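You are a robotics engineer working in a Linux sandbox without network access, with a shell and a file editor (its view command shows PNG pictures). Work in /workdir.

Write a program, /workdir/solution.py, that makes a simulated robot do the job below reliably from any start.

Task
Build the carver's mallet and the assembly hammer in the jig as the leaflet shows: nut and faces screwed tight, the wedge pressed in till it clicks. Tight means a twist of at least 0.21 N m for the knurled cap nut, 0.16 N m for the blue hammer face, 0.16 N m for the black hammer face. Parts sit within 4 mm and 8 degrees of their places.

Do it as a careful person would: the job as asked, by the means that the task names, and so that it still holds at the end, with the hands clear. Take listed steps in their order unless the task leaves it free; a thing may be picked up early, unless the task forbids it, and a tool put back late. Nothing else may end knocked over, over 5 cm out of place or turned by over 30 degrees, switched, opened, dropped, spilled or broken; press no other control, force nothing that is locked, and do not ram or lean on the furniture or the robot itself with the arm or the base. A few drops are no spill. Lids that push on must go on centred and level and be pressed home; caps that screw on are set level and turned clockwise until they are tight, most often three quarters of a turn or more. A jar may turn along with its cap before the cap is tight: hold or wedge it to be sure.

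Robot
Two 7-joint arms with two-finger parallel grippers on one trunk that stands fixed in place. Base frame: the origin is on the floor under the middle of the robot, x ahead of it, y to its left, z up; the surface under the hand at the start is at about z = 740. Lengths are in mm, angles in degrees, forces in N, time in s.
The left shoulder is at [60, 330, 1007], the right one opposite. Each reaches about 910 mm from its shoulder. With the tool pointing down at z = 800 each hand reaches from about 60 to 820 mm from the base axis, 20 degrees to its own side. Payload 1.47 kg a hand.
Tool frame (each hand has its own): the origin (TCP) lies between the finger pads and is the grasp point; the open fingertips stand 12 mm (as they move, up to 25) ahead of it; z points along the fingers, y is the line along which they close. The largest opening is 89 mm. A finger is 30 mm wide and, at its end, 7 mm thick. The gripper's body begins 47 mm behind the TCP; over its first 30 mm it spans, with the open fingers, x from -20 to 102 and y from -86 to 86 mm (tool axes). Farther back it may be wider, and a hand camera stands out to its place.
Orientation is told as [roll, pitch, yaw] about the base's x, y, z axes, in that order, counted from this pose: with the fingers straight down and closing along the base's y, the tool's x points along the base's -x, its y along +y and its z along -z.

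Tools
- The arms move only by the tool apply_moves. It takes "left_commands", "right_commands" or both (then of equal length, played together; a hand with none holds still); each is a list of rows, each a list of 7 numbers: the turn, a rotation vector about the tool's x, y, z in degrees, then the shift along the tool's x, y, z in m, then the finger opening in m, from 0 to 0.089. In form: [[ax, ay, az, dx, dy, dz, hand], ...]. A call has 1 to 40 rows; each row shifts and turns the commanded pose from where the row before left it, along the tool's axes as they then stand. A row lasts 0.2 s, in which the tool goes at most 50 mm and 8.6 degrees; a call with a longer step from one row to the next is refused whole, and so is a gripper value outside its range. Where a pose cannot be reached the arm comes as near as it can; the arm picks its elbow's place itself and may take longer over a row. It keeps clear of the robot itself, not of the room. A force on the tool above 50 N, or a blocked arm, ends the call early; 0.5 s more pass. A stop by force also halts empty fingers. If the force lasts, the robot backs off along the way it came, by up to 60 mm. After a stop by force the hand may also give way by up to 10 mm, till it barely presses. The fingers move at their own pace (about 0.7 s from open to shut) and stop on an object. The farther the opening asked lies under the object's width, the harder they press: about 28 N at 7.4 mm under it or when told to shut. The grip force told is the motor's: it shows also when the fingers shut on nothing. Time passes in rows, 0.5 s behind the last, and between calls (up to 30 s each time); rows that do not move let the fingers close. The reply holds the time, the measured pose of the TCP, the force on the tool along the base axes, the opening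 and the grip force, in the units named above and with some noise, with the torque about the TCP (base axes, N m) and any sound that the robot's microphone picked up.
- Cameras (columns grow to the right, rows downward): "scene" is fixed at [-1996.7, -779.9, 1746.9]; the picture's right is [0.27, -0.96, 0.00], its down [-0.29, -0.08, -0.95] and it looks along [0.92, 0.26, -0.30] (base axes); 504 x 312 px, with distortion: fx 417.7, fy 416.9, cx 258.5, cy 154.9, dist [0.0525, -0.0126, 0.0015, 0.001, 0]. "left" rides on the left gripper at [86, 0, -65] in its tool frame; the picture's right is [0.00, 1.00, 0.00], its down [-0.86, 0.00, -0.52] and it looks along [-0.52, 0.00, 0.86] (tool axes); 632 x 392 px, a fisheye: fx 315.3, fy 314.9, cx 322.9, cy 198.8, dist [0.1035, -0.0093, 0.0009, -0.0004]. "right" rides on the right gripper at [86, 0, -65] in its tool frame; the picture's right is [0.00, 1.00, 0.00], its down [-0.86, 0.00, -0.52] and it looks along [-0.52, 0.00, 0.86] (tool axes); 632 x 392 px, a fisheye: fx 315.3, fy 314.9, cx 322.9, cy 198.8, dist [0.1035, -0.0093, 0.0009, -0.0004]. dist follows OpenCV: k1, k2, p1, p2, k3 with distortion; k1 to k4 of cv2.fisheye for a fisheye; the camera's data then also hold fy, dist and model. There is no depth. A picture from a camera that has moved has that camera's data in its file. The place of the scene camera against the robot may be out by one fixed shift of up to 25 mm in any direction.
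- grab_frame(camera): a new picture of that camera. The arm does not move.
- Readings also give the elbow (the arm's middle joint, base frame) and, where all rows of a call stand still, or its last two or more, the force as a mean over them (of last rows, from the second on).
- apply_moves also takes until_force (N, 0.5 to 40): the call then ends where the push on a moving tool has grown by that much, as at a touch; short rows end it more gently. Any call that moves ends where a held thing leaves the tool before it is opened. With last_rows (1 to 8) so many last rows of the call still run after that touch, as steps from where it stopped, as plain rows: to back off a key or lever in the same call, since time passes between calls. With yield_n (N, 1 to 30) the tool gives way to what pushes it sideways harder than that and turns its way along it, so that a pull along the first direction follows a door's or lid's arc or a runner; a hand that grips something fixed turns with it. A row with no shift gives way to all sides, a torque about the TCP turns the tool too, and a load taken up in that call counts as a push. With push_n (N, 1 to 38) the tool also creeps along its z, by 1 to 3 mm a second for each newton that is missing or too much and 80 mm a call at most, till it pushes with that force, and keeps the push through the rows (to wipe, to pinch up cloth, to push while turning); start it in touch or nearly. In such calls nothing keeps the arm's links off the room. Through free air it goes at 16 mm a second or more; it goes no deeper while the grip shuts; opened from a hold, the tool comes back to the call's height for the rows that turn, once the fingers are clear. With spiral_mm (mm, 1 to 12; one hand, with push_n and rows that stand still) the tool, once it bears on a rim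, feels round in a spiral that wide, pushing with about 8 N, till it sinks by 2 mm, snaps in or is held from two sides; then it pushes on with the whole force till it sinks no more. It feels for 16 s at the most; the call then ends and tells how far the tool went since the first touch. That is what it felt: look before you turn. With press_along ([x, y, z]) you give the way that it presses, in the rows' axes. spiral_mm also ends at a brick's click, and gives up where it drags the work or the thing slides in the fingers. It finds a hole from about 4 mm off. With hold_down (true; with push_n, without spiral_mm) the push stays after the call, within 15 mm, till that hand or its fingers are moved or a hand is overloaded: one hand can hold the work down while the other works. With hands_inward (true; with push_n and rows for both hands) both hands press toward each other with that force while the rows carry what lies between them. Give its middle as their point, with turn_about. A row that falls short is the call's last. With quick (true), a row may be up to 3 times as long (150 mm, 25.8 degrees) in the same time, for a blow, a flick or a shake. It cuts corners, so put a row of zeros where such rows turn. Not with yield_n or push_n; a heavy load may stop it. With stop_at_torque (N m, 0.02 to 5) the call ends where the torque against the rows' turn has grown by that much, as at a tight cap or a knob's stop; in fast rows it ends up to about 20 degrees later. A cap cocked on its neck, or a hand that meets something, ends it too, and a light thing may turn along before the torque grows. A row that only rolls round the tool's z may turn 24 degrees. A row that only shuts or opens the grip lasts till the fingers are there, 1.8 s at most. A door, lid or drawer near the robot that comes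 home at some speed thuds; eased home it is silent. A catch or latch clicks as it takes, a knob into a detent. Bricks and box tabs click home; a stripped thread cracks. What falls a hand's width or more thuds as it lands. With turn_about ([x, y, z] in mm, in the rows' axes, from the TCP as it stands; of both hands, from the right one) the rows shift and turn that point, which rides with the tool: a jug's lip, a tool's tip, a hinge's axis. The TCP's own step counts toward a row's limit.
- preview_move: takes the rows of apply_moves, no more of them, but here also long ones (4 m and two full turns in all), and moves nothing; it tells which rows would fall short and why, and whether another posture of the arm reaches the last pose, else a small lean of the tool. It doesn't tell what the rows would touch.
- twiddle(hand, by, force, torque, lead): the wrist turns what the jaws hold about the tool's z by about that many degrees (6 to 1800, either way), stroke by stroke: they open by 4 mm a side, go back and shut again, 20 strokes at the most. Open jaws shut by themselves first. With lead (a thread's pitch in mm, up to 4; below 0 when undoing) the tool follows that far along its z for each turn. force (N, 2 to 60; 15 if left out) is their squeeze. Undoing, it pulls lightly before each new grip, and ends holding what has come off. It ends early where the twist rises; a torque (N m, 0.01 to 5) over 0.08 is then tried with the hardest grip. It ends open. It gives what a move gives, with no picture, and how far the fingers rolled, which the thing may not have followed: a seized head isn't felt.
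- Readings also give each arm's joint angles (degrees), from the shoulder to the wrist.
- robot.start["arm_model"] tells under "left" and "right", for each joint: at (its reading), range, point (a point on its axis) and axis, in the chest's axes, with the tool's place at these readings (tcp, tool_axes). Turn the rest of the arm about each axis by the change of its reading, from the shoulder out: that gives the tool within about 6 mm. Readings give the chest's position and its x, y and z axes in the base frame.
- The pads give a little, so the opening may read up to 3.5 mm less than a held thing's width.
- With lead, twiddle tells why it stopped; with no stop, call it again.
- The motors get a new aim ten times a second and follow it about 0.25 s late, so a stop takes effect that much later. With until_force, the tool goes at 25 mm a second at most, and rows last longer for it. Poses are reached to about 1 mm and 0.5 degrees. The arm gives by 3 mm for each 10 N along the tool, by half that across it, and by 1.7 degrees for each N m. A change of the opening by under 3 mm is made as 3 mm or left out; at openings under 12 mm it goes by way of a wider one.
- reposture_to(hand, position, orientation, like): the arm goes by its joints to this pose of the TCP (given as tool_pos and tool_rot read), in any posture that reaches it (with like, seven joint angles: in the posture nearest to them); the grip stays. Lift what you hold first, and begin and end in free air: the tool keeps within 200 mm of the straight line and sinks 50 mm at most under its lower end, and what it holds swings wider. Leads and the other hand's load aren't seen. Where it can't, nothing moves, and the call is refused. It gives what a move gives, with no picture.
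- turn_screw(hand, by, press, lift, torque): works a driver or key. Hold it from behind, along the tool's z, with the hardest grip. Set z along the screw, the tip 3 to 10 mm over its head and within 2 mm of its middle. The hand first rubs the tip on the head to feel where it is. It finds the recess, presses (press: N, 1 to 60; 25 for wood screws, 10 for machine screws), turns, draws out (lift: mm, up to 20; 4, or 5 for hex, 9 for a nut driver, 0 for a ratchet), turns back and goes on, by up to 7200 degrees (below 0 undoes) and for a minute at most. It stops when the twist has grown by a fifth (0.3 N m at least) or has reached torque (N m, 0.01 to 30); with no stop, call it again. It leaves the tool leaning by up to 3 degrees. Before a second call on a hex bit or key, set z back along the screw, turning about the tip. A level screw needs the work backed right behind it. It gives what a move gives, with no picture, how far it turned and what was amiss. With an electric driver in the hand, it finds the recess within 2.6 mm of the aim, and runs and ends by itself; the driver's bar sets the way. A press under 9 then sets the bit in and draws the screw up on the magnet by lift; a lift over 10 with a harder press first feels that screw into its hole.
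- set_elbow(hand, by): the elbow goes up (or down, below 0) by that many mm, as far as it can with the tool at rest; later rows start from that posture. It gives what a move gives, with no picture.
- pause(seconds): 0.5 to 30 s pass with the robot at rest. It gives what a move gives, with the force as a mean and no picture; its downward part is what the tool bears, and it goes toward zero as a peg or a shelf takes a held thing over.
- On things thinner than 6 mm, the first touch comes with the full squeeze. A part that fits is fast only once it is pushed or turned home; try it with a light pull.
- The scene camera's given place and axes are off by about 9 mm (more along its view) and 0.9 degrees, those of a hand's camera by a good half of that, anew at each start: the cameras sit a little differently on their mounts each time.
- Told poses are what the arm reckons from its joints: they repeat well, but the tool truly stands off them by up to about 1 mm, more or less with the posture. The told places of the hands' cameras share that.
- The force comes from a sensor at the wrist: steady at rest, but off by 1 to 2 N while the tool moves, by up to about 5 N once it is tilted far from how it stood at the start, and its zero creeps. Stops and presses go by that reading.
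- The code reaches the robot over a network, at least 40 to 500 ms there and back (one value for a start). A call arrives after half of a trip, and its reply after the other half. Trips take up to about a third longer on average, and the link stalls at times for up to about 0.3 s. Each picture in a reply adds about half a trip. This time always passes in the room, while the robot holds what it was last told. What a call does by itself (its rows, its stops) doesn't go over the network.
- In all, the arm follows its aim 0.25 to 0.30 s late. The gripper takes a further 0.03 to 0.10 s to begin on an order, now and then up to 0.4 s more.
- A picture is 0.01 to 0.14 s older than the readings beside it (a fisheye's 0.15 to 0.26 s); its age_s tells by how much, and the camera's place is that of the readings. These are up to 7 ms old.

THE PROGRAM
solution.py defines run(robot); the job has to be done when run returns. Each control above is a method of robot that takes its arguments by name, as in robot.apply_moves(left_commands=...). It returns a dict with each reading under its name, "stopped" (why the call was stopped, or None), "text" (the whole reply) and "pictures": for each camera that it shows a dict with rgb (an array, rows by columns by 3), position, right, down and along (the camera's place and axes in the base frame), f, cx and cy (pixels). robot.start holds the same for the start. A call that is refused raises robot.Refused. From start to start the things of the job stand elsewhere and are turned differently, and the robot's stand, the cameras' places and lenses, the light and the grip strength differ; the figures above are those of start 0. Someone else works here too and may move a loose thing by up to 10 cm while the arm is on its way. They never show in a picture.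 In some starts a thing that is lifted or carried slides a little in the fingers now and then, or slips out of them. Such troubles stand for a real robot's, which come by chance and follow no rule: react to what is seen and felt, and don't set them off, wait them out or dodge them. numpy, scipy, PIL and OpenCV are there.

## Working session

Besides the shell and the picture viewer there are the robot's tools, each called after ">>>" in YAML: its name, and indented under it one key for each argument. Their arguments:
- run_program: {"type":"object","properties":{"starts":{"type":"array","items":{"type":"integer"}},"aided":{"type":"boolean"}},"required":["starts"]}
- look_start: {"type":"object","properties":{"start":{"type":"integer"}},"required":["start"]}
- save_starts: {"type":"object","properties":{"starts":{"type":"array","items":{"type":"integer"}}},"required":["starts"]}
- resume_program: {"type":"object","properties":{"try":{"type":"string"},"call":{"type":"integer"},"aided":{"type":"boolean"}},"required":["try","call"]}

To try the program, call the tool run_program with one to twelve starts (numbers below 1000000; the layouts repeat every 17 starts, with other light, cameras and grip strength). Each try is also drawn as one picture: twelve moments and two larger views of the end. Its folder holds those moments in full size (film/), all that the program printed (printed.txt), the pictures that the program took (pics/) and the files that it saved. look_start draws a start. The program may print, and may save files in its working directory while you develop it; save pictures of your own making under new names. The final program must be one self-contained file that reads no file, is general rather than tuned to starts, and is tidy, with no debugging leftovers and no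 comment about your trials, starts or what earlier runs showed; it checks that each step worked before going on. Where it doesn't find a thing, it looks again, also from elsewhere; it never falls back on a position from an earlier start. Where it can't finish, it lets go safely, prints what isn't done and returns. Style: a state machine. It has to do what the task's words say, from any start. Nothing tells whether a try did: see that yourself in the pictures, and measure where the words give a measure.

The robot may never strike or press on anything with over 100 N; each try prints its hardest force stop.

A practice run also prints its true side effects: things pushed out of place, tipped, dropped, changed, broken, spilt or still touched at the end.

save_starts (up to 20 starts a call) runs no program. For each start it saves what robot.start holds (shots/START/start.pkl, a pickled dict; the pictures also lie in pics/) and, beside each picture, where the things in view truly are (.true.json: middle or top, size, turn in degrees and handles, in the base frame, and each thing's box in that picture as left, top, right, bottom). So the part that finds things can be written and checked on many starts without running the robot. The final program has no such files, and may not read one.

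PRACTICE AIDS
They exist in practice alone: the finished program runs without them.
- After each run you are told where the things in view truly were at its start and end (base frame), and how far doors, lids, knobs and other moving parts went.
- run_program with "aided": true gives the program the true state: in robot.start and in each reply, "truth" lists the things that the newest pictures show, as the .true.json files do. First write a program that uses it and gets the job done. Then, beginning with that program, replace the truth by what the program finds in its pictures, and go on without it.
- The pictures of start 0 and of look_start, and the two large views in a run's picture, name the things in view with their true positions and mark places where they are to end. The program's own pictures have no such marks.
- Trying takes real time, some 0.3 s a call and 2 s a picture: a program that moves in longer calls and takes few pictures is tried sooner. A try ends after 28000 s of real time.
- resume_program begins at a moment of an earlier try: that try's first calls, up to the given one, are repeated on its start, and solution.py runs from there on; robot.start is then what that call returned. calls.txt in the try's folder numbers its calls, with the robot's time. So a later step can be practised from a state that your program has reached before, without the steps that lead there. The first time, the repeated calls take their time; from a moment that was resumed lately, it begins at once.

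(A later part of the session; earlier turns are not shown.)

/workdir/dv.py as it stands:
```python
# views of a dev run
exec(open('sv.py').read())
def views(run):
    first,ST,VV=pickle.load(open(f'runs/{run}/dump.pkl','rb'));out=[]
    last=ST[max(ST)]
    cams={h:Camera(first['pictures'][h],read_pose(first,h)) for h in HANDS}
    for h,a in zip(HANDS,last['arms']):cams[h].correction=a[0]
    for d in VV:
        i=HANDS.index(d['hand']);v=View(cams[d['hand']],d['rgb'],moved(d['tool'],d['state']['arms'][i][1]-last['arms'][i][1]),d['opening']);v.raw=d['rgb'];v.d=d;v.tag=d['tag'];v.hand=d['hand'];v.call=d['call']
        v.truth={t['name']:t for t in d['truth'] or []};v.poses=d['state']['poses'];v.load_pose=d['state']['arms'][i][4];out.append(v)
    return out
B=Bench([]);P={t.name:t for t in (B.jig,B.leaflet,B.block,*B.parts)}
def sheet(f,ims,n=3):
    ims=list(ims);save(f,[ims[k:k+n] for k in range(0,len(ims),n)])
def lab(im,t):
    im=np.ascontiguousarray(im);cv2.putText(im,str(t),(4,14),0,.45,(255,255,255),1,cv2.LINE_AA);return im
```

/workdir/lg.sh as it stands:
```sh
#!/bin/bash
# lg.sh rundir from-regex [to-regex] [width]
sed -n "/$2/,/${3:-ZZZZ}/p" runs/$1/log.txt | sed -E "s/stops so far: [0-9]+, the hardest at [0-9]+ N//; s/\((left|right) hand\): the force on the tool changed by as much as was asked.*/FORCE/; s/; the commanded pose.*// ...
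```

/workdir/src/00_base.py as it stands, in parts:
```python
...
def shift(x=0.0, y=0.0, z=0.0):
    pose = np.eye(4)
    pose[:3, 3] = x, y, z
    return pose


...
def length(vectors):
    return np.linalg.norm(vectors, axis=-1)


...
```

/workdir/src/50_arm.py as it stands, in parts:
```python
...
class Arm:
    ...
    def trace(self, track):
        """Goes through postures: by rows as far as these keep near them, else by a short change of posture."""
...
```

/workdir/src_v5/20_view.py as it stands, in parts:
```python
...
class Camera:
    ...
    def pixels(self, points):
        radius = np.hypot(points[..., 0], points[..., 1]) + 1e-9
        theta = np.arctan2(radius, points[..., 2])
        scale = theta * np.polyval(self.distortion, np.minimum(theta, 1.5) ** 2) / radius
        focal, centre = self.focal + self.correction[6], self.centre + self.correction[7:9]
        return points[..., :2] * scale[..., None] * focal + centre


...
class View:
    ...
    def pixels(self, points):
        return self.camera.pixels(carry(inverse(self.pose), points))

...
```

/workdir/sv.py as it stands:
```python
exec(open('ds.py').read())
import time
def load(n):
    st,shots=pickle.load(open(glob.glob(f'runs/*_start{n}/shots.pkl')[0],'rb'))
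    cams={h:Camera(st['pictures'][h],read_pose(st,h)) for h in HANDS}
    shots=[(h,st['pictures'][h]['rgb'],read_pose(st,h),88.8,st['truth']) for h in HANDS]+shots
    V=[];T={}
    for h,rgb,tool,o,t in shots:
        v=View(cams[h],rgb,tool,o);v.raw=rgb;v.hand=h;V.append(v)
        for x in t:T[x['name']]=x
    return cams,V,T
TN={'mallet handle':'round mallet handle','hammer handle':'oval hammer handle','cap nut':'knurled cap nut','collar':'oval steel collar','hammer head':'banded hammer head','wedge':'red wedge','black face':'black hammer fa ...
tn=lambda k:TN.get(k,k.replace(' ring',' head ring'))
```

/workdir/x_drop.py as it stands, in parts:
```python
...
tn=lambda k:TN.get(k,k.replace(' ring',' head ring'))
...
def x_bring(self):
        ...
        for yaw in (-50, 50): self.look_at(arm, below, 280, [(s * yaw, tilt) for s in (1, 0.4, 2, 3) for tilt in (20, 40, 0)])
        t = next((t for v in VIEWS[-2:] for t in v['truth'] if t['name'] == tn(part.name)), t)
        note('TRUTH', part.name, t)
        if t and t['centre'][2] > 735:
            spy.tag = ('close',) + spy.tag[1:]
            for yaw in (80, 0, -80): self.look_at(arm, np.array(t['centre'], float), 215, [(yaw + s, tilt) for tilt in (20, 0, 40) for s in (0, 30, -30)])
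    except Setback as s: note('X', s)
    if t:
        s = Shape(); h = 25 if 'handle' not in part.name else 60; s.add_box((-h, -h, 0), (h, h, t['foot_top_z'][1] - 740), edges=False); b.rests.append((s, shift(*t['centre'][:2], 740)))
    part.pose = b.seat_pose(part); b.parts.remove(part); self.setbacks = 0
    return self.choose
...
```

>>> run_program:
  starts: [0,1,2,3,4,5,6,7,8,9,10,11]
  aided: true

```text
start 0: the program ran to its end; ended at 1081 s after 765 calls; force stops 0; side effects: none; picture: runs/024_start0/film.png
truly, at the start (base frame, mm): round mallet handle middle [575.0, 132.0, 770.0], turned -84.0 degrees; brass cone middle [655.0, 282.0, 747.0], turned -17.0 degrees; brown head ring middle [472.0, 303.0, 746.0], turned 63.0 degrees; cream head ring middle [747.0, 55.0, 749.0], turned -97.0 degrees; red head ring middle [555.0, 351.0, 745.0], turned -122.0 degrees; yellow head ring middle [818.0, -15.0, 749.0], turned -93.0 degrees; black head ring middle [560.0, 265.0, 745.0], turned -100.0 degrees; orange head ring middle [455.0, -34.0, 748.0], turned -78.0 degrees; brass disc middle [422.0, 165.0, 744.0], turned -103.0 degrees; oval hammer handle middle [607.0, -241.0, 767.0], turned -93.0 degrees; oval steel collar middle [459.0, -139.0, 746.0], turned -64.0 degrees; banded hammer head middle [590.0, -366.0, 762.0], turned 3.0 degrees; knurled cap nut middle [439.0, -232.0, 750.0], turned -155.0 degrees; red wedge middle [679.0, -449.0, 747.0], turned -144.0 degrees; blue hammer face middle [805.0, -273.0, 752.0], turned -109.0 degrees; black hammer face middle [673.0, -357.0, 752.0], turned -87.0 degrees
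truly, at the end (base frame, mm): round mallet handle middle [572.0, 131.0, 770.0], turned -83.0 degrees; brass cone middle [673.0, 257.0, 747.0], turned -25.0 degrees; brown head ring middle [578.0, 30.0, 758.0], turned 69.0 degrees; cream head ring middle [750.0, 58.0, 749.0], turned -98.0 degrees; red head ring middle [554.0, 354.0, 745.0], turned -120.0 degrees; yellow head ring middle [738.0, -67.0, 756.0], turned 162.0 degrees; black head ring middle [712.0, 111.0, 745.0], turned -76.0 degrees; orange head ring middle [482.0, -33.0, 748.0], turned -73.0 degrees; brass disc middle [432.0, 173.0, 744.0], turned -98.0 degrees; oval hammer handle middle [552.0, -232.0, 763.0], turned -92.0 degrees; oval steel collar middle [466.0, -148.0, 746.0], turned -74.0 degrees; banded hammer head middle [592.0, -359.0, 762.0], turned -99.0 degrees; knurled cap nut middle [439.0, -232.0, 750.0], turned -155.0 degrees; red wedge middle [693.0, -552.0, 747.0], turned 156.0 degrees; blue hammer face middle [795.0, -211.0, 752.0], turned -115.0 degrees; black hammer face middle [674.0, -42.0, 764.0], turned -59.0 degrees
Setback: the cap nut is not where it was.
Setback: the cap nut is not where it was.
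Setback: the cap nut is not where it was.
Both tools are built.

start 1: the program ran to its end; ended at 1115 s after 758 calls; force stops 0; side effects: hammer blue on the floor; picture: runs/024_start1/film.png
truly, at the start (base frame, mm): round mallet handle middle [488.0, 25.0, 770.0], turned -94.0 degrees; brass cone middle [356.0, 304.0, 747.0], turned -122.0 degrees; brown head ring middle [353.0, 229.0, 746.0], turned 8.0 degrees; cream head ring middle [671.0, 96.0, 749.0], turned 150.0 degrees; red head ring middle [317.0, -2.0, 745.0], turned -108.0 degrees; yellow head ring middle [715.0, -85.0, 749.0], turned -133.0 degrees; black head ring middle [475.0, 227.0, 745.0], turned -149.0 degrees; orange head ring middle [423.0, 124.0, 748.0], turned -62.0 degrees; brass disc middle [533.0, 105.0, 744.0], turned -72.0 degrees; oval hammer handle middle [526.0, -362.0, 767.0], turned -90.0 degrees; oval steel collar middle [354.0, -302.0, 746.0], turned 69.0 degrees; banded hammer head middle [466.0, -465.0, 762.0], turned 26.0 degrees; knurled cap nut middle [345.0, 149.0, 750.0], turned 120.0 degrees; red wedge middle [373.0, -129.0, 747.0], turned -11.0 degrees; blue hammer face middle [557.0, -598.0, 752.0], turned -174.0 degrees; black hammer face middle [623.0, -443.0, 752.0], turned -62.0 degrees
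truly, at the end (base frame, mm): round mallet handle middle [570.0, -80.0, 869.0], turned 140.0 degrees; brass cone middle [479.0, 169.0, 747.0], turned 5.0 degrees; brown head ring middle [604.0, -1.0, 746.0], turned -45.0 degrees; cream head ring middle [584.0, 8.0, 761.0], turned -88.0 degrees; red head ring middle [325.0, 6.0, 745.0], turned -107.0 degrees; yellow head ring middle [742.0, 39.0, 749.0], turned -133.0 degrees; black head ring middle [568.0, -81.0, 969.0], turned -131.0 degrees; orange head ring middle [425.0, 126.0, 748.0], turned -65.0 degrees; brass disc middle [528.0, 104.0, 744.0], turned -67.0 degrees; oval hammer handle middle [475.0, -220.0, 870.0], turned 89.0 degrees; oval steel collar middle [407.0, -362.0, 746.0], turned 75.0 degrees; banded hammer head middle [475.0, -220.0, 954.0], turned -1.0 degrees; knurled cap nut middle [345.0, 149.0, 750.0], turned 120.0 degrees; red wedge middle [376.0, -119.0, 747.0], turned -11.0 degrees; black hammer face middle [591.0, -416.0, 752.0], turned -61.0 degrees; slotted block middle [370.0, -450.0, 752.0], turned -90.0 degrees
Setback: the brass cone is not where it was.
Setback: no hand can bring the cap nut to its place.
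Setback: no hand can bring the cap nut to its place.
Setback: no hand can bring the cap nut to its place.
Both tools are built.

start 2: the program ran to its end; ended at 900 s after 469 calls; force stops 0; side effects: none; picture: runs/024_start2/film.png
truly, at the start (base frame, mm): round mallet handle middle [589.0, 70.0, 770.0], turned -91.0 degrees; brass cone middle [426.0, 125.0, 747.0], turned -73.0 degrees; brown head ring middle [648.0, 256.0, 746.0], turned 54.0 degrees; cream head ring middle [643.0, 147.0, 749.0], turned 114.0 degrees; red head ring middle [435.0, 244.0, 745.0], turned 136.0 degrees; yellow head ring middle [823.0, -40.0, 749.0], turned -145.0 degrees; black head ring middle [473.0, 340.0, 745.0], turned -93.0 degrees; orange head ring middle [543.0, 249.0, 748.0], turned -167.0 degrees; brass disc middle [429.0, -30.0, 744.0], turned 125.0 degrees; oval hammer handle middle [516.0, -275.0, 767.0], turned -86.0 degrees; oval steel collar middle [424.0, -179.0, 746.0], turned 129.0 degrees; banded hammer head middle [563.0, -422.0, 762.0], turned 42.0 degrees; knurled cap nut middle [794.0, -118.0, 750.0], turned -165.0 degrees; red wedge middle [672.0, -518.0, 747.0], turned -109.0 degrees; blue hammer face middle [869.0, -235.0, 752.0], turned -49.0 degrees; black hammer face middle [676.0, -291.0, 752.0], turned -94.0 degrees
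truly, at the end (base frame, mm): round mallet handle middle [670.0, -30.0, 869.0], turned -65.0 degrees; brass cone middle [426.0, 125.0, 747.0], turned -73.0 degrees; brown head ring middle [648.0, 256.0, 746.0], turned 54.0 degrees; cream head ring middle [643.0, 147.0, 749.0], turned 114.0 degrees; red head ring middle [435.0, 244.0, 745.0], turned 136.0 degrees; yellow head ring middle [743.0, -11.0, 755.0], turned 77.0 degrees; black head ring middle [473.0, 340.0, 745.0], turned -93.0 degrees; orange head ring middle [543.0, 249.0, 748.0], turned -167.0 degrees; brass disc middle [429.0, -30.0, 744.0], turned 125.0 degrees; oval hammer handle middle [738.0, -185.0, 759.0], turned -49.0 degrees; oval steel collar middle [414.0, -163.0, 746.0], turned 137.0 degrees; banded hammer head middle [575.0, -397.0, 762.0], turned -148.0 degrees; knurled cap nut middle [717.0, 107.0, 750.0], turned 173.0 degrees; red wedge middle [890.0, -384.0, 756.0], turned -18.0 degrees; blue hammer face middle [772.0, 95.0, 752.0], turned -44.0 degrees; black hammer face middle [441.0, -22.0, 760.0], turned 26.0 degrees
Setback: no hand can bring the brass cone to its place.
Setback: no hand can bring the brass cone to its place.
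Setback: no hand can bring the brass cone to its place.
Setback: no hand can bring the brown ring to its place.
Setback: no hand can bring the brown ring to its place.
Setback: no hand can bring the brown ring to its place.
Setback: no hand can bring the cream ring to its place.
Setback: no hand can bring the cream ring to its place.
Setback: no hand can bring the cream ring to its place.
Setback: no hand can bring the red ring to its place.
Setback: no hand can bring the red ring to its place.
Setback: no hand can bring the red ring to its place.
Setback: no hand can bring the black ring to its place.
Setback: no hand can bring the black ring to its place.
Setback: no hand can bring the black ring to its place.
Setback: no hand can bring the orange ring to its place.
Setback: no hand can bring the orange ring to its place.
Setback: no hand can bring the orange ring to its place.
Setback: no hand can bring the brass disc to its place.
Setback: no hand can bring the brass disc to its place.
Setback: no hand can bring the brass disc to its place.
Setback: the fingers met something on the way to the black face.
Both tools are built.

start 3: the program ran to its end; ended at 1131 s after 731 calls; force stops 0; side effects: none; picture: runs/024_start3/film.png
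truly, at the start (base frame, mm): round mallet handle middle [528.0, 186.0, 770.0], turned -85.0 degrees; brass cone middle [463.0, 471.0, 747.0], turned -102.0 degrees; brown head ring middle [636.0, 318.0, 746.0], turned -3.0 degrees; cream head ring middle [740.0, 354.0, 749.0], turned 68.0 degrees; red head ring middle [687.0, 490.0, 745.0], turned -147.0 degrees; yellow head ring middle [552.0, 376.0, 749.0], turned -16.0 degrees; black head ring middle [711.0, 186.0, 745.0], turned -80.0 degrees; orange head ring middle [477.0, 289.0, 748.0], turned -73.0 degrees; brass disc middle [402.0, 86.0, 744.0], turned -17.0 degrees; oval hammer handle middle [625.0, -182.0, 767.0], turned -103.0 degrees; oval steel collar middle [471.0, 72.0, 746.0], turned -121.0 degrees; banded hammer head middle [565.0, -338.0, 762.0], turned 21.0 degrees; knurled cap nut middle [438.0, -72.0, 750.0], turned -59.0 degrees; red wedge middle [462.0, -206.0, 747.0], turned -14.0 degrees; blue hammer face middle [815.0, -129.0, 752.0], turned 21.0 degrees; black hammer face middle [793.0, -213.0, 752.0], turned -121.0 degrees
truly, at the end (base frame, mm): round mallet handle middle [528.0, 185.0, 770.0], turned -86.0 degrees; brass cone middle [567.0, 463.0, 747.0], turned -92.0 degrees; brown head ring middle [579.0, 138.0, 752.0], turned 166.0 degrees; cream head ring middle [735.0, 366.0, 749.0], turned 68.0 degrees; red head ring middle [670.0, 379.0, 745.0], turned -149.0 degrees; yellow head ring middle [592.0, 31.0, 761.0], turned -109.0 degrees; black head ring middle [716.0, 187.0, 745.0], turned -80.0 degrees; orange head ring middle [614.0, 250.0, 748.0], turned -42.0 degrees; brass disc middle [405.0, 87.0, 744.0], turned -21.0 degrees; oval hammer handle middle [628.0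, -157.0, 768.0], turned 61.0 degrees; oval steel collar middle [474.0, 78.0, 746.0], turned -130.0 degrees; banded hammer head middle [749.0, -521.0, 762.0], turned 127.0 degrees; knurled cap nut middle [440.0, -85.0, 750.0], turned -58.0 degrees; red wedge middle [1045.0, -89.0, 747.0], turned -111.0 degrees; blue hammer face middle [452.0, 6.0, 752.0], turned -99.0 degrees; black hammer face middle [859.0, -336.0, 763.0], turned 25.0 degrees
Setback: the red ring is not where it was.
Both tools are built.

start 4: the program ran to its end; ended at 1110 s after 738 calls; force stops 0; side effects: none; picture: runs/024_start4/film.png
truly, at the start (base frame, mm): round mallet handle middle [522.0, 180.0, 770.0], turned -91.0 degrees; brass cone middle [463.0, 363.0, 747.0], turned -113.0 degrees; brown head ring middle [362.0, 159.0, 746.0], turned 15.0 degrees; cream head ring middle [559.0, 506.0, 749.0], turned -112.0 degrees; red head ring middle [688.0, 197.0, 745.0], turned 68.0 degrees; yellow head ring middle [574.0, 289.0, 749.0], turned 59.0 degrees; black head ring middle [736.0, -8.0, 745.0], turned -11.0 degrees; orange head ring middle [347.0, 281.0, 748.0], turned -4.0 degrees; brass disc middle [372.0, 11.0, 744.0], turned -16.0 degrees; oval hammer handle middle [552.0, -185.0, 767.0], turned -81.0 degrees; oval steel collar middle [388.0, -87.0, 746.0], turned -135.0 degrees; banded hammer head middle [521.0, -367.0, 762.0], turned 12.0 degrees; knurled cap nut middle [421.0, 75.0, 750.0], turned 94.0 degrees; red wedge middle [717.0, -116.0, 747.0], turned 115.0 degrees; blue hammer face middle [425.0, -398.0, 752.0], turned -132.0 degrees; black hammer face middle [743.0, -281.0, 752.0], turned -128.0 degrees
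truly, at the end (base frame, mm): round mallet handle middle [620.0, 70.0, 869.0], turned 156.0 degrees; brass cone middle [663.0, 206.0, 747.0], turned -155.0 degrees; brown head ring middle [346.0, 146.0, 746.0], turned 16.0 degrees; cream head ring middle [571.0, 514.0, 749.0], turned -114.0 degrees; red head ring middle [701.0, 188.0, 752.0], turned 50.0 degrees; yellow head ring middle [581.0, 295.0, 749.0], turned 61.0 degrees; black head ring middle [725.0, 48.0, 745.0], turned 128.0 degrees; orange head ring middle [349.0, 269.0, 748.0], turned -10.0 degrees; brass disc middle [372.0, 9.0, 744.0], turned -21.0 degrees; oval hammer handle middle [525.0, -70.0, 870.0], turned -88.0 degrees; oval steel collar middle [523.0, -69.0, 988.0], turned 92.0 degrees; banded hammer head middle [473.0, -364.0, 765.0], turned 1.0 degrees; knurled cap nut middle [732.0, 272.0, 751.0], turned -26.0 degrees; red wedge middle [717.0, -116.0, 747.0], turned 115.0 degrees; blue hammer face middle [362.0, -277.0, 763.0], turned 54.0 degrees; black hammer face middle [482.0, -159.0, 756.0], turned 158.0 degrees
Setback: the red ring is not where it was.
Setback: no hand can bring the wedge to its place.
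Setback: no hand can bring the wedge to its place.
Setback: no hand can bring the wedge to its place.
Both tools are built.

start 5: the program ran to its end; ended at 1279 s after 761 calls; force stops 0; side effects: none; picture: runs/024_start5/film.png
truly, at the start (base frame, mm): round mallet handle middle [481.0, 111.0, 770.0], turned -80.0 degrees; brass cone middle [396.0, 439.0, 747.0], turned 175.0 degrees; brown head ring middle [578.0, 393.0, 746.0], turned -138.0 degrees; cream head ring middle [680.0, 359.0, 749.0], turned -54.0 degrees; red head ring middle [353.0, 305.0, 745.0], turned -33.0 degrees; yellow head ring middle [505.0, 216.0, 749.0], turned -103.0 degrees; black head ring middle [526.0, 312.0, 745.0], turned -3.0 degrees; orange head ring middle [443.0, 350.0, 748.0], turned 8.0 degrees; brass disc middle [658.0, 125.0, 744.0], turned 78.0 degrees; oval hammer handle middle [648.0, -236.0, 767.0], turned -91.0 degrees; oval steel collar middle [793.0, -58.0, 746.0], turned -50.0 degrees; banded hammer head middle [504.0, -374.0, 762.0], turned 42.0 degrees; knurled cap nut middle [368.0, 227.0, 750.0], turned -74.0 degrees; red wedge middle [619.0, -403.0, 747.0], turned 145.0 degrees; blue hammer face middle [697.0, -411.0, 752.0], turned 127.0 degrees; black hammer face middle [585.0, -322.0, 752.0], turned -91.0 degrees
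truly, at the end (base frame, mm): round mallet handle middle [464.0, 153.0, 758.0], turned 149.0 degrees; brass cone middle [416.0, 438.0, 747.0], turned 170.0 degrees; brown head ring middle [749.0, 49.0, 746.0], turned -26.0 degrees; cream head ring middle [664.0, 107.0, 749.0], turned -50.0 degrees; red head ring middle [619.0, -103.0, 757.0], turned -97.0 degrees; yellow head ring middle [446.0, 224.0, 749.0], turned 158.0 degrees; black head ring middle [698.0, 40.0, 745.0], turned -21.0 degrees; orange head ring middle [635.0, 27.0, 802.0], turned -91.0 degrees; brass disc middle [659.0, 125.0, 762.0], turned 81.0 degrees; oval hammer handle middle [677.0, -281.0, 752.0], turned -89.0 degrees; oval steel collar middle [399.0, -60.0, 746.0], turned 91.0 degrees; banded hammer head middle [504.0, -370.0, 762.0], turned 18.0 degrees; knurled cap nut middle [575.0, 243.0, 750.0], turned -63.0 degrees; red wedge middle [628.0, -405.0, 747.0], turned -67.0 degrees; blue hammer face middle [580.0, -434.0, 752.0], turned 131.0 degrees; black hammer face middle [585.0, -323.0, 752.0], turned -92.0 degrees
Setback: the cap nut is not where it was.
Setback: the fingers met something on the way to the black face.
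Setback: the fingers met something on the way to the black face.
Setback: the fingers met something on the way to the black face.
Both tools are built.

start 6: the program ran to its end; ended at 846 s after 556 calls; force stops 0; side effects: none; picture: runs/024_start6/film.png
truly, at the start (base frame, mm): round mallet handle middle [527.0, 228.0, 770.0], turned -88.0 degrees; brass cone middle [546.0, 299.0, 747.0], turned -17.0 degrees; brown head ring middle [582.0, 419.0, 746.0], turned 160.0 degrees; cream head ring middle [428.0, 408.0, 749.0], turned 2.0 degrees; red head ring middle [427.0, 320.0, 745.0], turned 176.0 degrees; yellow head ring middle [711.0, 87.0, 749.0], turned -3.0 degrees; black head ring middle [741.0, 185.0, 745.0], turned -27.0 degrees; orange head ring middle [672.0, 440.0, 748.0], turned -168.0 degrees; brass disc middle [365.0, 128.0, 744.0], turned -8.0 degrees; oval hammer handle middle [586.0, -147.0, 767.0], turned -93.0 degrees; oval steel collar middle [406.0, -82.0, 746.0], turned 33.0 degrees; banded hammer head middle [531.0, -279.0, 762.0], turned 43.0 degrees; knurled cap nut middle [417.0, 50.0, 750.0], turned -44.0 degrees; red wedge middle [430.0, -151.0, 747.0], turned -97.0 degrees; blue hammer face middle [604.0, -412.0, 752.0], turned 86.0 degrees; black hammer face middle [650.0, -267.0, 752.0], turned -114.0 degrees
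truly, at the end (base frame, mm): round mallet handle middle [443.0, 298.0, 760.0], turned -124.0 degrees; brass cone middle [546.0, 299.0, 747.0], turned -17.0 degrees; brown head ring middle [582.0, 419.0, 746.0], turned 160.0 degrees; cream head ring middle [428.0, 408.0, 749.0], turned 2.0 degrees; red head ring middle [424.0, 326.0, 745.0], turned 177.0 degrees; yellow head ring middle [535.0, 40.0, 761.0], turned -94.0 degrees; black head ring middle [740.0, 163.0, 745.0], turned -27.0 degrees; orange head ring middle [682.0, 443.0, 748.0], turned -171.0 degrees; brass disc middle [365.0, 129.0, 744.0], turned -8.0 degrees; oval hammer handle middle [586.0, -147.0, 767.0], turned -93.0 degrees; oval steel collar middle [385.0, -74.0, 746.0], turned 123.0 degrees; banded hammer head middle [556.0, -222.0, 762.0], turned 17.0 degrees; knurled cap nut middle [427.0, 44.0, 750.0], turned -44.0 degrees; red wedge middle [538.0, -114.0, 748.0], turned 176.0 degrees; blue hammer face middle [616.0, -410.0, 752.0], turned 81.0 degrees; black hammer face middle [514.0, -285.0, 752.0], turned -108.0 degrees
Setback: no hand can bring the red ring to its place.
Setback: no hand can bring the red ring to its place.
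Setback: no hand can bring the red ring to its place.
Setback: no hand can bring the red ring to its place.
Setback: no hand can bring the red ring to its place.
Setback: no hand can bring the red ring to its place.
Setback: no hand can bring the red ring to its place.
Setback: no hand can bring the red ring to its place.
Setback: no hand can bring the red ring to its place.
Setback: no hand can bring the red ring to its place.
Setback: no hand can bring the red ring to its place.
Setback: no hand can bring the red ring to its place.
Setback: no hand can bring the red ring to its place.
Setback: no hand can bring the red ring to its place.
Setback: no hand can bring the red ring to its place.
Both tools are built.

start 7: the program ran to its end; ended at 1241 s after 833 calls; force stops 0; side effects: hammer grip is still touched; picture: runs/024_start7/film.png
truly, at the start (base frame, mm): round mallet handle middle [384.0, 129.0, 770.0], turned -87.0 degrees; brass cone middle [332.0, 268.0, 747.0], turned 164.0 degrees; brown head ring middle [364.0, 453.0, 746.0], turned 4.0 degrees; cream head ring middle [672.0, 32.0, 749.0], turned -109.0 degrees; red head ring middle [256.0, 263.0, 745.0], turned -110.0 degrees; yellow head ring middle [620.0, 118.0, 749.0], turned 158.0 degrees; black head ring middle [457.0, 239.0, 745.0], turned -74.0 degrees; orange head ring middle [535.0, 356.0, 748.0], turned -15.0 degrees; brass disc middle [321.0, 46.0, 744.0], turned 77.0 degrees; oval hammer handle middle [433.0, -214.0, 767.0], turned -92.0 degrees; oval steel collar middle [277.0, -276.0, 746.0], turned 22.0 degrees; banded hammer head middle [437.0, -359.0, 762.0], turned 30.0 degrees; knurled cap nut middle [314.0, -40.0, 750.0], turned -115.0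 degrees; red wedge middle [358.0, -290.0, 747.0], turned 59.0 degrees; blue hammer face middle [532.0, -470.0, 752.0], turned 96.0 degrees; black hammer face middle [564.0, -280.0, 752.0], turned -90.0 degrees
truly, at the end (base frame, mm): round mallet handle middle [381.0, 119.0, 766.0], turned 94.0 degrees; brass cone middle [401.0, 100.0, 751.0], turned -1.0 degrees; brown head ring middle [364.0, 458.0, 746.0], turned 4.0 degrees; cream head ring middle [671.0, 29.0, 749.0], turned -113.0 degrees; red head ring middle [256.0, 267.0, 745.0], turned -114.0 degrees; yellow head ring middle [522.0, 21.0, 814.0], turned 117.0 degrees; black head ring middle [608.0, 120.0, 745.0], turned -42.0 degrees; orange head ring middle [611.0, 215.0, 748.0], turned -11.0 degrees; brass disc middle [349.0, 7.0, 750.0], turned 59.0 degrees; oval hammer handle middle [224.0, -138.0, 750.0], turned -52.0 degrees; oval steel collar middle [246.0, -286.0, 746.0], turned 30.0 degrees; banded hammer head middle [685.0, -235.0, 762.0], turned 19.0 degrees; knurled cap nut middle [314.0, -40.0, 750.0], turned -115.0 degrees; red wedge middle [452.0, -339.0, 756.0], turned -151.0 degrees; blue hammer face middle [369.0, -326.0, 763.0], turned 89.0 degrees; black hammer face middle [526.0, 258.0, 752.0], turned -119.0 degrees
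Setback: no hand can bring the cap nut to its place.
Setback: no hand can bring the cap nut to its place.
Setback: no hand can bring the cap nut to its place.
Both tools are built.

start 8: the program ran to its end; ended at 974 s after 674 calls; force stops 0; side effects: hammer barrel on the floor; picture: runs/024_start8/film.png
truly, at the start (base frame, mm): round mallet handle middle [552.0, 78.0, 770.0], turned -97.0 degrees; brass cone middle [501.0, 421.0, 747.0], turned -69.0 degrees; brown head ring middle [751.0, 321.0, 746.0], turned 20.0 degrees; cream head ring middle [773.0, 1.0, 749.0], turned -85.0 degrees; red head ring middle [471.0, 193.0, 745.0], turned -109.0 degrees; yellow head ring middle [776.0, -142.0, 749.0], turned -66.0 degrees; black head ring middle [595.0, 239.0, 745.0], turned -131.0 degrees; orange head ring middle [747.0, 133.0, 748.0], turned -18.0 degrees; brass disc middle [463.0, -16.0, 744.0], turned -29.0 degrees; oval hammer handle middle [540.0, -274.0, 767.0], turned -102.0 degrees; oval steel collar middle [447.0, -186.0, 746.0], turned 148.0 degrees; banded hammer head middle [554.0, -402.0, 762.0], turned 24.0 degrees; knurled cap nut middle [468.0, -95.0, 750.0], turned 98.0 degrees; red wedge middle [653.0, -572.0, 747.0], turned 121.0 degrees; blue hammer face middle [686.0, -474.0, 752.0], turned 83.0 degrees; black hammer face middle [706.0, -391.0, 752.0], turned -102.0 degrees
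truly, at the end (base frame, mm): round mallet handle middle [670.0, -30.0, 869.0], turned -69.0 degrees; brass cone middle [644.0, 351.0, 747.0], turned -60.0 degrees; brown head ring middle [767.0, 302.0, 746.0], turned 37.0 degrees; cream head ring middle [765.0, 0.0, 749.0], turned -80.0 degrees; red head ring middle [468.0, 189.0, 745.0], turned -112.0 degrees; yellow head ring middle [705.0, -159.0, 761.0], turned -92.0 degrees; black head ring middle [670.0, 69.0, 745.0], turned -123.0 degrees; orange head ring middle [747.0, 134.0, 748.0], turned -21.0 degrees; brass disc middle [470.0, -22.0, 744.0], turned -23.0 degrees; oval hammer handle middle [575.0, -170.0, 870.0], turned -90.0 degrees; oval steel collar middle [460.0, -193.0, 746.0], turned 153.0 degrees; banded hammer head middle [218.0, -425.0, 22.0], turned -88.0 degrees; knurled cap nut middle [589.0, -50.0, 762.0], turned 141.0 degrees; red wedge middle [658.0, -572.0, 747.0], turned 122.0 degrees; blue hammer face middle [588.0, -370.0, 752.0], turned -85.0 degrees; black hammer face middle [729.0, -264.0, 752.0], turned -92.0 degrees
Both tools are built.

start 9: the program ran to its end; ended at 563 s after 365 calls; force stops 0; side effects: none; picture: runs/024_start9/film.png
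truly, at the start (base frame, mm): round mallet handle middle [473.0, 140.0, 770.0], turned -87.0 degrees; brass cone middle [346.0, 17.0, 747.0], turned -146.0 degrees; brown head ring middle [320.0, 266.0, 746.0], turned -117.0 degrees; cream head ring middle [643.0, 172.0, 749.0], turned 128.0 degrees; red head ring middle [468.0, 374.0, 745.0], turned -149.0 degrees; yellow head ring middle [555.0, 216.0, 749.0], turned -90.0 degrees; black head ring middle [569.0, 301.0, 745.0], turned -32.0 degrees; orange head ring middle [453.0, 233.0, 748.0], turned 34.0 degrees; brass disc middle [311.0, 118.0, 744.0], turned -172.0 degrees; oval hammer handle middle [431.0, -225.0, 767.0], turned -80.0 degrees; oval steel collar middle [669.0, -132.0, 746.0], turned -102.0 degrees; banded hammer head middle [458.0, -370.0, 762.0], turned 23.0 degrees; knurled cap nut middle [348.0, -85.0, 750.0], turned 108.0 degrees; red wedge middle [472.0, -489.0, 747.0], turned -134.0 degrees; blue hammer face middle [721.0, -373.0, 752.0], turned -153.0 degrees; black hammer face middle [664.0, -269.0, 752.0], turned -93.0 degrees
truly, at the end (base frame, mm): round mallet handle middle [421.0, 83.0, 763.0], turned 73.0 degrees; brass cone middle [346.0, 17.0, 747.0], turned -146.0 degrees; brown head ring middle [320.0, 266.0, 746.0], turned -117.0 degrees; cream head ring middle [643.0, 172.0, 749.0], turned 128.0 degrees; red head ring middle [468.0, 374.0, 745.0], turned -149.0 degrees; yellow head ring middle [555.0, 216.0, 749.0], turned -90.0 degrees; black head ring middle [569.0, 301.0, 745.0], turned -32.0 degrees; orange head ring middle [453.0, 233.0, 748.0], turned 34.0 degrees; brass disc middle [311.0, 118.0, 744.0], turned -172.0 degrees; oval hammer handle middle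 [493.0, -312.0, 754.0], turned -123.0 degrees; oval steel collar middle [669.0, -132.0, 746.0], turned -102.0 degrees; banded hammer head middle [458.0, -371.0, 762.0], turned 146.0 degrees; knurled cap nut middle [348.0, -85.0, 750.0], turned 108.0 degrees; red wedge middle [462.0, -487.0, 756.0], turned 111.0 degrees; blue hammer face middle [412.0, -299.0, 763.0], turned -32.0 degrees; black hammer face middle [387.0, -220.0, 758.0], turned -86.0 degrees
Setback: no hand can bring the hammer head to its place.
Setback: no hand can bring the hammer head to its place.
Setback: no hand can bring the hammer head to its place.
Setback: no hand can bring the hammer head to its place.
Setback: no hand can bring the hammer head to its place.
Setback: no hand can bring the hammer head to its place.
Setback: no hand can bring the hammer head to its place.
Setback: no hand can bring the hammer head to its place.
Setback: no hand can bring the hammer head to its place.
Setback: no hand can bring the hammer head to its place.
Setback: no hand can bring the hammer head to its place.
Setback: no hand can bring the hammer head to its place.
Setback: no hand can bring the hammer head to its place.
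Setback: no hand can bring the hammer head to its place.
Setback: no hand can bring the hammer head to its place.
Setback: no hand can bring the hammer head to its place.
Setback: no hand can bring the hammer head to its place.
Setback: no hand can bring the hammer head to its place.
Setback: no hand can bring the hammer head to its place.
Setback: no hand can bring the hammer head to its place.
Setback: no hand can bring the hammer head to its place.
Setback: no hand can bring the hammer head to its place.
Setback: no hand can bring the hammer head to its place.
Setback: no hand can bring the hammer head to its place.
Setback: no hand can bring the hammer head to its place.
Setback: no hand can bring the hammer head to its place.
Setback: no hand can bring the hammer head to its place.
Setback: no hand can bring the hammer head to its place.
Setback: no hand can bring the hammer head to its place.
Setback: no hand can bring the hammer head to its place.
Setback: no hand can bring the hammer head to its place.
Setback: no hand can bring the hammer head to its place.
Setback: no hand can bring the hammer head to its place.
Both tools are built.

start 10: the program ran to its end; ended at 1173 s after 753 calls; force stops 0; side effects: mallet grip on the floor; picture: runs/024_start10/film.png
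truly, at the start (base frame, mm): round mallet handle middle [525.0, 167.0, 770.0], turned -80.0 degrees; brass cone middle [403.0, 438.0, 747.0], turned 102.0 degrees; brown head ring middle [477.0, 478.0, 746.0], turned 128.0 degrees; cream head ring middle [505.0, 354.0, 749.0], turned 106.0 degrees; red head ring middle [393.0, 297.0, 745.0], turned -151.0 degrees; yellow head ring middle [667.0, 279.0, 749.0], turned -159.0 degrees; black head ring middle [668.0, 409.0, 745.0], turned -150.0 degrees; orange head ring middle [506.0, 258.0, 748.0], turned 169.0 degrees; brass disc middle [358.0, 213.0, 744.0], turned 105.0 degrees; oval hammer handle middle [495.0, -192.0, 767.0], turned -94.0 degrees; oval steel collar middle [740.0, -96.0, 746.0], turned -114.0 degrees; banded hammer head middle [506.0, -309.0, 762.0], turned 7.0 degrees; knurled cap nut middle [361.0, -114.0, 750.0], turned -29.0 degrees; red wedge middle [396.0, 68.0, 747.0], turned 65.0 degrees; blue hammer face middle [692.0, -307.0, 752.0], turned 47.0 degrees; black hammer face middle [590.0, -311.0, 752.0], turned -101.0 degrees
truly, at the end (base frame, mm): round mallet handle middle [-294.0, 589.0, 16.0], turned 99.0 degrees; brass cone middle [416.0, 468.0, 747.0], turned 112.0 degrees; brown head ring middle [477.0, 480.0, 746.0], turned 127.0 degrees; cream head ring middle [666.0, 163.0, 749.0], turned -108.0 degrees; red head ring middle [486.0, 340.0, 745.0], turned 127.0 degrees; yellow head ring middle [681.0, 266.0, 749.0], turned -155.0 degrees; black head ring middle [686.0, 249.0, 763.0], turned -157.0 degrees; orange head ring middle [720.0, 161.0, 748.0], turned -125.0 degrees; brass disc middle [625.0, 152.0, 754.0], turned -18.0 degrees; oval hammer handle middle [530.0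, -210.0, 755.0], turned -124.0 degrees; oval steel collar middle [755.0, -78.0, 746.0], turned -102.0 degrees; banded hammer head middle [515.0, -332.0, 765.0], turned 114.0 degrees; knurled cap nut middle [361.0, -114.0, 750.0], turned -29.0 degrees; red wedge middle [411.0, 57.0, 756.0], turned 61.0 degrees; blue hammer face middle [665.0, -314.0, 752.0], turned 41.0 degrees; black hammer face middle [596.0, -307.0, 752.0], turned -107.0 degrees
Both tools are built.

start 11: the program ran to its end; ended at 1320 s after 761 calls; force stops 0; side effects: none; picture: runs/024_start11/film.png
truly, at the start (base frame, mm): round mallet handle middle [472.0, 130.0, 770.0], turned -91.0 degrees; brass cone middle [346.0, 224.0, 747.0], turned -162.0 degrees; brown head ring middle [456.0, 398.0, 746.0], turned 113.0 degrees; cream head ring middle [713.0, -55.0, 749.0], turned 11.0 degrees; red head ring middle [305.0, 148.0, 745.0], turned 87.0 degrees; yellow head ring middle [357.0, 25.0, 749.0], turned -144.0 degrees; black head ring middle [659.0, 169.0, 745.0], turned -90.0 degrees; orange head ring middle [552.0, 247.0, 748.0], turned 121.0 degrees; brass disc middle [301.0, -69.0, 744.0], turned -84.0 degrees; oval hammer handle middle [472.0, -234.0, 767.0], turned -110.0 degrees; oval steel collar middle [390.0, -74.0, 746.0], turned 161.0 degrees; banded hammer head middle [492.0, -397.0, 762.0], turned 9.0 degrees; knurled cap nut middle [299.0, -149.0, 750.0], turned 103.0 degrees; red wedge middle [301.0, -384.0, 747.0], turned 42.0 degrees; blue hammer face middle [716.0, -425.0, 752.0], turned 2.0 degrees; black hammer face middle [643.0, -258.0, 752.0], turned -130.0 degrees
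truly, at the end (base frame, mm): round mallet handle middle [427.0, 231.0, 756.0], turned -174.0 degrees; brass cone middle [346.0, 224.0, 747.0], turned -162.0 degrees; brown head ring middle [480.0, 185.0, 746.0], turned -40.0 degrees; cream head ring middle [686.0, -116.0, 749.0], turned 106.0 degrees; red head ring middle [571.0, 25.0, 799.0], turned 13.0 degrees; yellow head ring middle [459.0, -31.0, 761.0], turned 94.0 degrees; black head ring middle [649.0, 98.0, 745.0], turned -165.0 degrees; orange head ring middle [548.0, 252.0, 748.0], turned 121.0 degrees; brass disc middle [479.0, -131.0, 798.0], turned -98.0 degrees; oval hammer handle middle [468.0, -228.0, 767.0], turned -108.0 degrees; oval steel collar middle [456.0, 43.0, 758.0], turned -143.0 degrees; banded hammer head middle [492.0, -392.0, 762.0], turned -46.0 degrees; knurled cap nut middle [453.0, -80.0, 768.0], turned -152.0 degrees; red wedge middle [343.0, -416.0, 747.0], turned 126.0 degrees; blue hammer face middle [568.0, -366.0, 752.0], turned 20.0 degrees; black hammer face middle [297.0, -141.0, 752.0], turned -90.0 degrees
Setback: the right arm was stopped on its way: out of reach.
Setback: the right arm was stopped on its way: out of reach.
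Setback: the right arm was stopped on its way: out of reach.
Both tools are built.
```

```bash
cd /workdir; cat > mkdrops.py <<'E'
exec(open('dv.py').read())
import os;os.makedirs('drops',exist_ok=True);o=[];n=0
for s in range(12):
    V=views(f'024_start{s}');G={}
    for v in V:
        if v.tag and len(v.tag)>2:G.setdefault(v.tag[1],[]).append(v)
    for k,vs in G.items():
        ts=[v.truth[tn(k)] for v in vs if tn(k) in v.truth];n+=1
        if not ts:o.append(f'{s} {k} {vs[0].tag[2][0]} LOST');continue
        t=ts[-1];mv=length(np.subtract(ts[0]['centre'],t['centre']));norm=90 if 'handle' in k or k in('wedge','hammer head') else 0
        d=length(np.subtract(t['centre'],vs[0].tag[3])[:2])
        if t['tilt']!=norm or t['foot_top_z'][0]>741 or d>130 or 'handle' in k:o.append('%d %s %s h%.0f d%.0f t%d f%.0f%s'%(s,k.replace(' ring','').replace('brass ',''),vs[0].tag[2][0],vs[0].tag[3][2]-740,d,t['tilt'],t['foot_top_z'][0]-740,' MOV%.0f'%mv if mv>2 else ''))
print(n,len(o));print(' | '.join(o))
E
python3 mkdrops.py; ./lg.sh 024_start0 "== approach cap nut" "SKIP" 120 | grep -E "seen|found|gone" | head; ./lg.sh 024_start11 "out of reach" "== recover" 260 | head -4; grep -B3 -m1 "out of reach" runs/024_start11/log.txt | cut -c1-170 | head -3
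```

```text
154 77
0 yellow c h123 d91 t164 f-2 | 0 mallet handle l h103 d89 t90 f13 | 0 hammer handle l h98 d16 t94 f3 | 0 brown c h135 d29 t0 f12 | 0 wedge c h107 d182 t90 f0 | 0 black face c h108 d10 t180 f12 | 1 cone c h267 d62 t180 f0 | 1 cream c h292 d36 t165 f3 | 1 black c h305 d4 t30 f206 | 1 hammer head c h308 d1 t90 f192 | 1 black face c h107 d17 t180 f0 | 1 blue face c LOST | 2 yellow c h112 d68 t166 f-2 | 2 hammer handle c h222 d127 t95 f-4 | 2 wedge c h199 d252 t90 f0 | 2 black face c h85 d3 t180 f8 | 3 mallet handle l h100 d69 t90 f11 | 3 hammer handle l h98 d65 t89 f8 | 3 brown c h265 d109 t165 f-2 | 3 yellow c h306 d86 t0 f12 | 3 hammer head c h130 d282 t90 f0 | 3 wedge c h269 d440 t90 f0 | 3 black face c h116 d202 t82 f-10 | 4 red c h202 d19 t18 f-2 | 4 black c h296 d56 t180 f0 | 4 cap nut c h291 d208 t169 f-3 | 4 collar c h311 d9 t22 f236 | 4 black face c h274 d112 t15 f-4 | 4 blue face c h226 d189 t98 f-8 | 5 mallet handle c h108 d31 t89 f0 | 5 hammer handle c h104 d12 t90 f-1 | 5 brown c h306 d22 t180 f54 | 5 cream c h245 d6 t0 f8 | 5 red c h305 d127 t0 f12 | 5 yellow c h281 d238 t180 f0 | 5 black c h279 d31 t16 f8 | 5 orange c h291 d12 t0 f54 | 5 disc l h85 d52 t0 f18 | 6 mallet handle c h166 d136 t97 f-12 | 6 yellow c h306 d116 t0 f12 | 6 collar c h177 d93 t180 f0 | 6 wedge c h260 d58 t93 f0 | 6 black face c h96 d24 t180 f0 | 7 mallet handle l h102 d85 t92 f10 | 7 hammer handle c h194 d213 t91 f-3 | 7 cone c h181 d72 t165 f0 | 7 yellow c h281 d19 t82 f35 | 7 disc c h109 d6 t15 f-3 | 7 hammer head c h237 d230 t90 f0 | 7 wedge c h77 d23 t180 f0 | 7 blue face c h137 d42 t98 f-9 | 8 brown c h199 d57 t180 f0 | 8 cap nut c h270 d13 t0 f12 | 8 hammer head c h308 d439 t90 f-740 | 8 blue face c h115 d42 t180 f0 | 9 mallet handle c h163 d124 t94 f-2 | 9 hammer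 handle c h150 d111 t92 f-3 | 9 black face c h86 d10 t180 f6 | 9 blue face c h225 d92 t98 f-8 | 10 mallet handle c h155 d941 t90 f-743 | 10 hammer handle c h134 d34 t88 f10 | 10 cream c h251 d60 t180 f0 | 10 red c h99 d53 t180 f0 | 10 black c h203 d5 t0 f18 | 10 orange c h285 d52 t180 f0 | 10 disc c h162 d42 t156 f-5 | 10 wedge l h85 d64 t180 f0 | 10 black face l h81 d58 t180 f0 | 11 mallet handle c h129 d98 t94 f-14 | 11 hammer handle l h98 d74 t90 f15 | 11 brown c h153 d158 t180 f0 | 11 cream c h142 d32 t85 f1 | 11 red c h305 d5 t0 f54 | 11 yellow c h271 d77 t180 f12 | 11 disc c h237 d11 t0 f54 | 11 cap nut c h178 d14 t90 f5 | 11 collar c h162 d40 t180 f12
 # seen [-0.76 0.65 0. ] 0.46
 # found cap nut [679.22 74.39 750.56]
 # seen [1.45 1.08 0. ] 0.134
 # found cap nut [ 440.94 -221.13 750.56]
 # seen [0.31 0.79 0. ] 0.317
227 374.7 apply r 7 [362.7, 198.1, 829.6] F [-0.3, -0.5, 0.7] M [0.06, 0.03, 0.06] o 88.0 0.0 q [ 67 33 6 103 -62 52 119] right hand out of reach, approached as far as the arm can: row 7 (row 7: the arm would meet the other arm; short by 36.0 mm and 5.0 degree
228 375.9 apply r 1 [388.8, 170.4, 836.4] F [0.1, -0.3, 0.2] M [0.02, 0.03, 0.03] o 88.0 0.0 
 # travel 15 off [-14. -4. 9. 4. 1. 3. -0.]
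 # SETBACK the right arm was stopped on its way: out of reach
== approach brass cone right tilt 45 after call 224 cpu 17
225 370.9 apply r 7  [468.5, -14.8, 867.6] F [-0.7, -0.1, 0.2] M [0.02, -0.07, 0.03] o 88.0 0.0 q [ 33  15  16 119 -46  52 116]
226 372.3 repos r   [461.7, 14.6, 862.7] F [-0.6, 0.0, 0.4] M [0.01, -0.05, 0.03] o 88.0 0.1 q [ 50  17   1 117 -44  50 114]
```

```bash
cd /workdir && grep -h -A12 "== approach" runs/02[134]*/log.txt | awk '/== approach/{p=$3" "$4} /# seen/{print p,$NF}' | sed 's/ left//; s/ right//' | awk '{k=$1; v=$NF; a[k]=a[k]" "int(v*100)} END{for(k in a)print k,a[k]}' | while read k r; do echo $k $(echo $r | tr ' ' '\n' | sort -n | head -7); done; cat > t10.py <<'E'
exec(open('dv.py').read())
def crop(v,c,w=50,h=40,f=4,sh=None,pose=None):
    im=cv2.resize(v.raw,None,fx=f,fy=f,interpolation=cv2.INTER_CUBIC)
    if sh:
        for p in v.trace(sh,pose)[1]:cv2.circle(im,tuple(((p+.5)*f).astype(int)),1,(255,0,255),-1)
    c=v.pixels(np.array([c],float))[0]*f
    return cv2.getRectSubPix(im,(2*w*f,2*h*f),(float(c[0]),float(c[1])))
if __name__=='__main__':
  ims=[]
  V=views('024_start0');p=P['cap nut']
  v=[v for v in V if v.tag==('approach','cap nut')][0];c=v.truth[tn('cap nut')]['centre']
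  ims+=[crop(v,c,40,32),crop(v,c,40,32,4,p.shape,shift(*c[:2],740.5))]
  for s,k in ((4,'cap nut'),(11,'cap nut'),(0,'black face'),(4,'blue face'),(1,'brass cone')):
    vs=[v for v in views(f'024_start{s}') if v.tag and v.tag[:2]==('close',k)]
    ims+=[crop(v,v.truth[tn(k)]['centre'],53,43,3)[:256,:318].copy() for v in vs[:2]]
  sheet('v/a.png',[cv2.resize(i,(300,240)) for i in ims],4)
E
python3 t10.py
```

```text
wedge 16 70 79 80 81 82 82
orange 82 83 84 84 85 85 86
cap 13 14 31 46 54 58 71
brown 71 73 74 77 79 79 79
red 6 20 73 74 76 76 78
yellow 82 82 83 83 83 84 84
cream 60 81 81 82 82 83 83
hammer 73 74 75 75 75 75 75
mallet 81 87 88 88 88 88 88
black 55 74 75 75 76 77 78
collar 33 39 47 47 48 66 74
blue 64 69 78 80 82 82 82
brass 14 73 74 75 76 76 76
```

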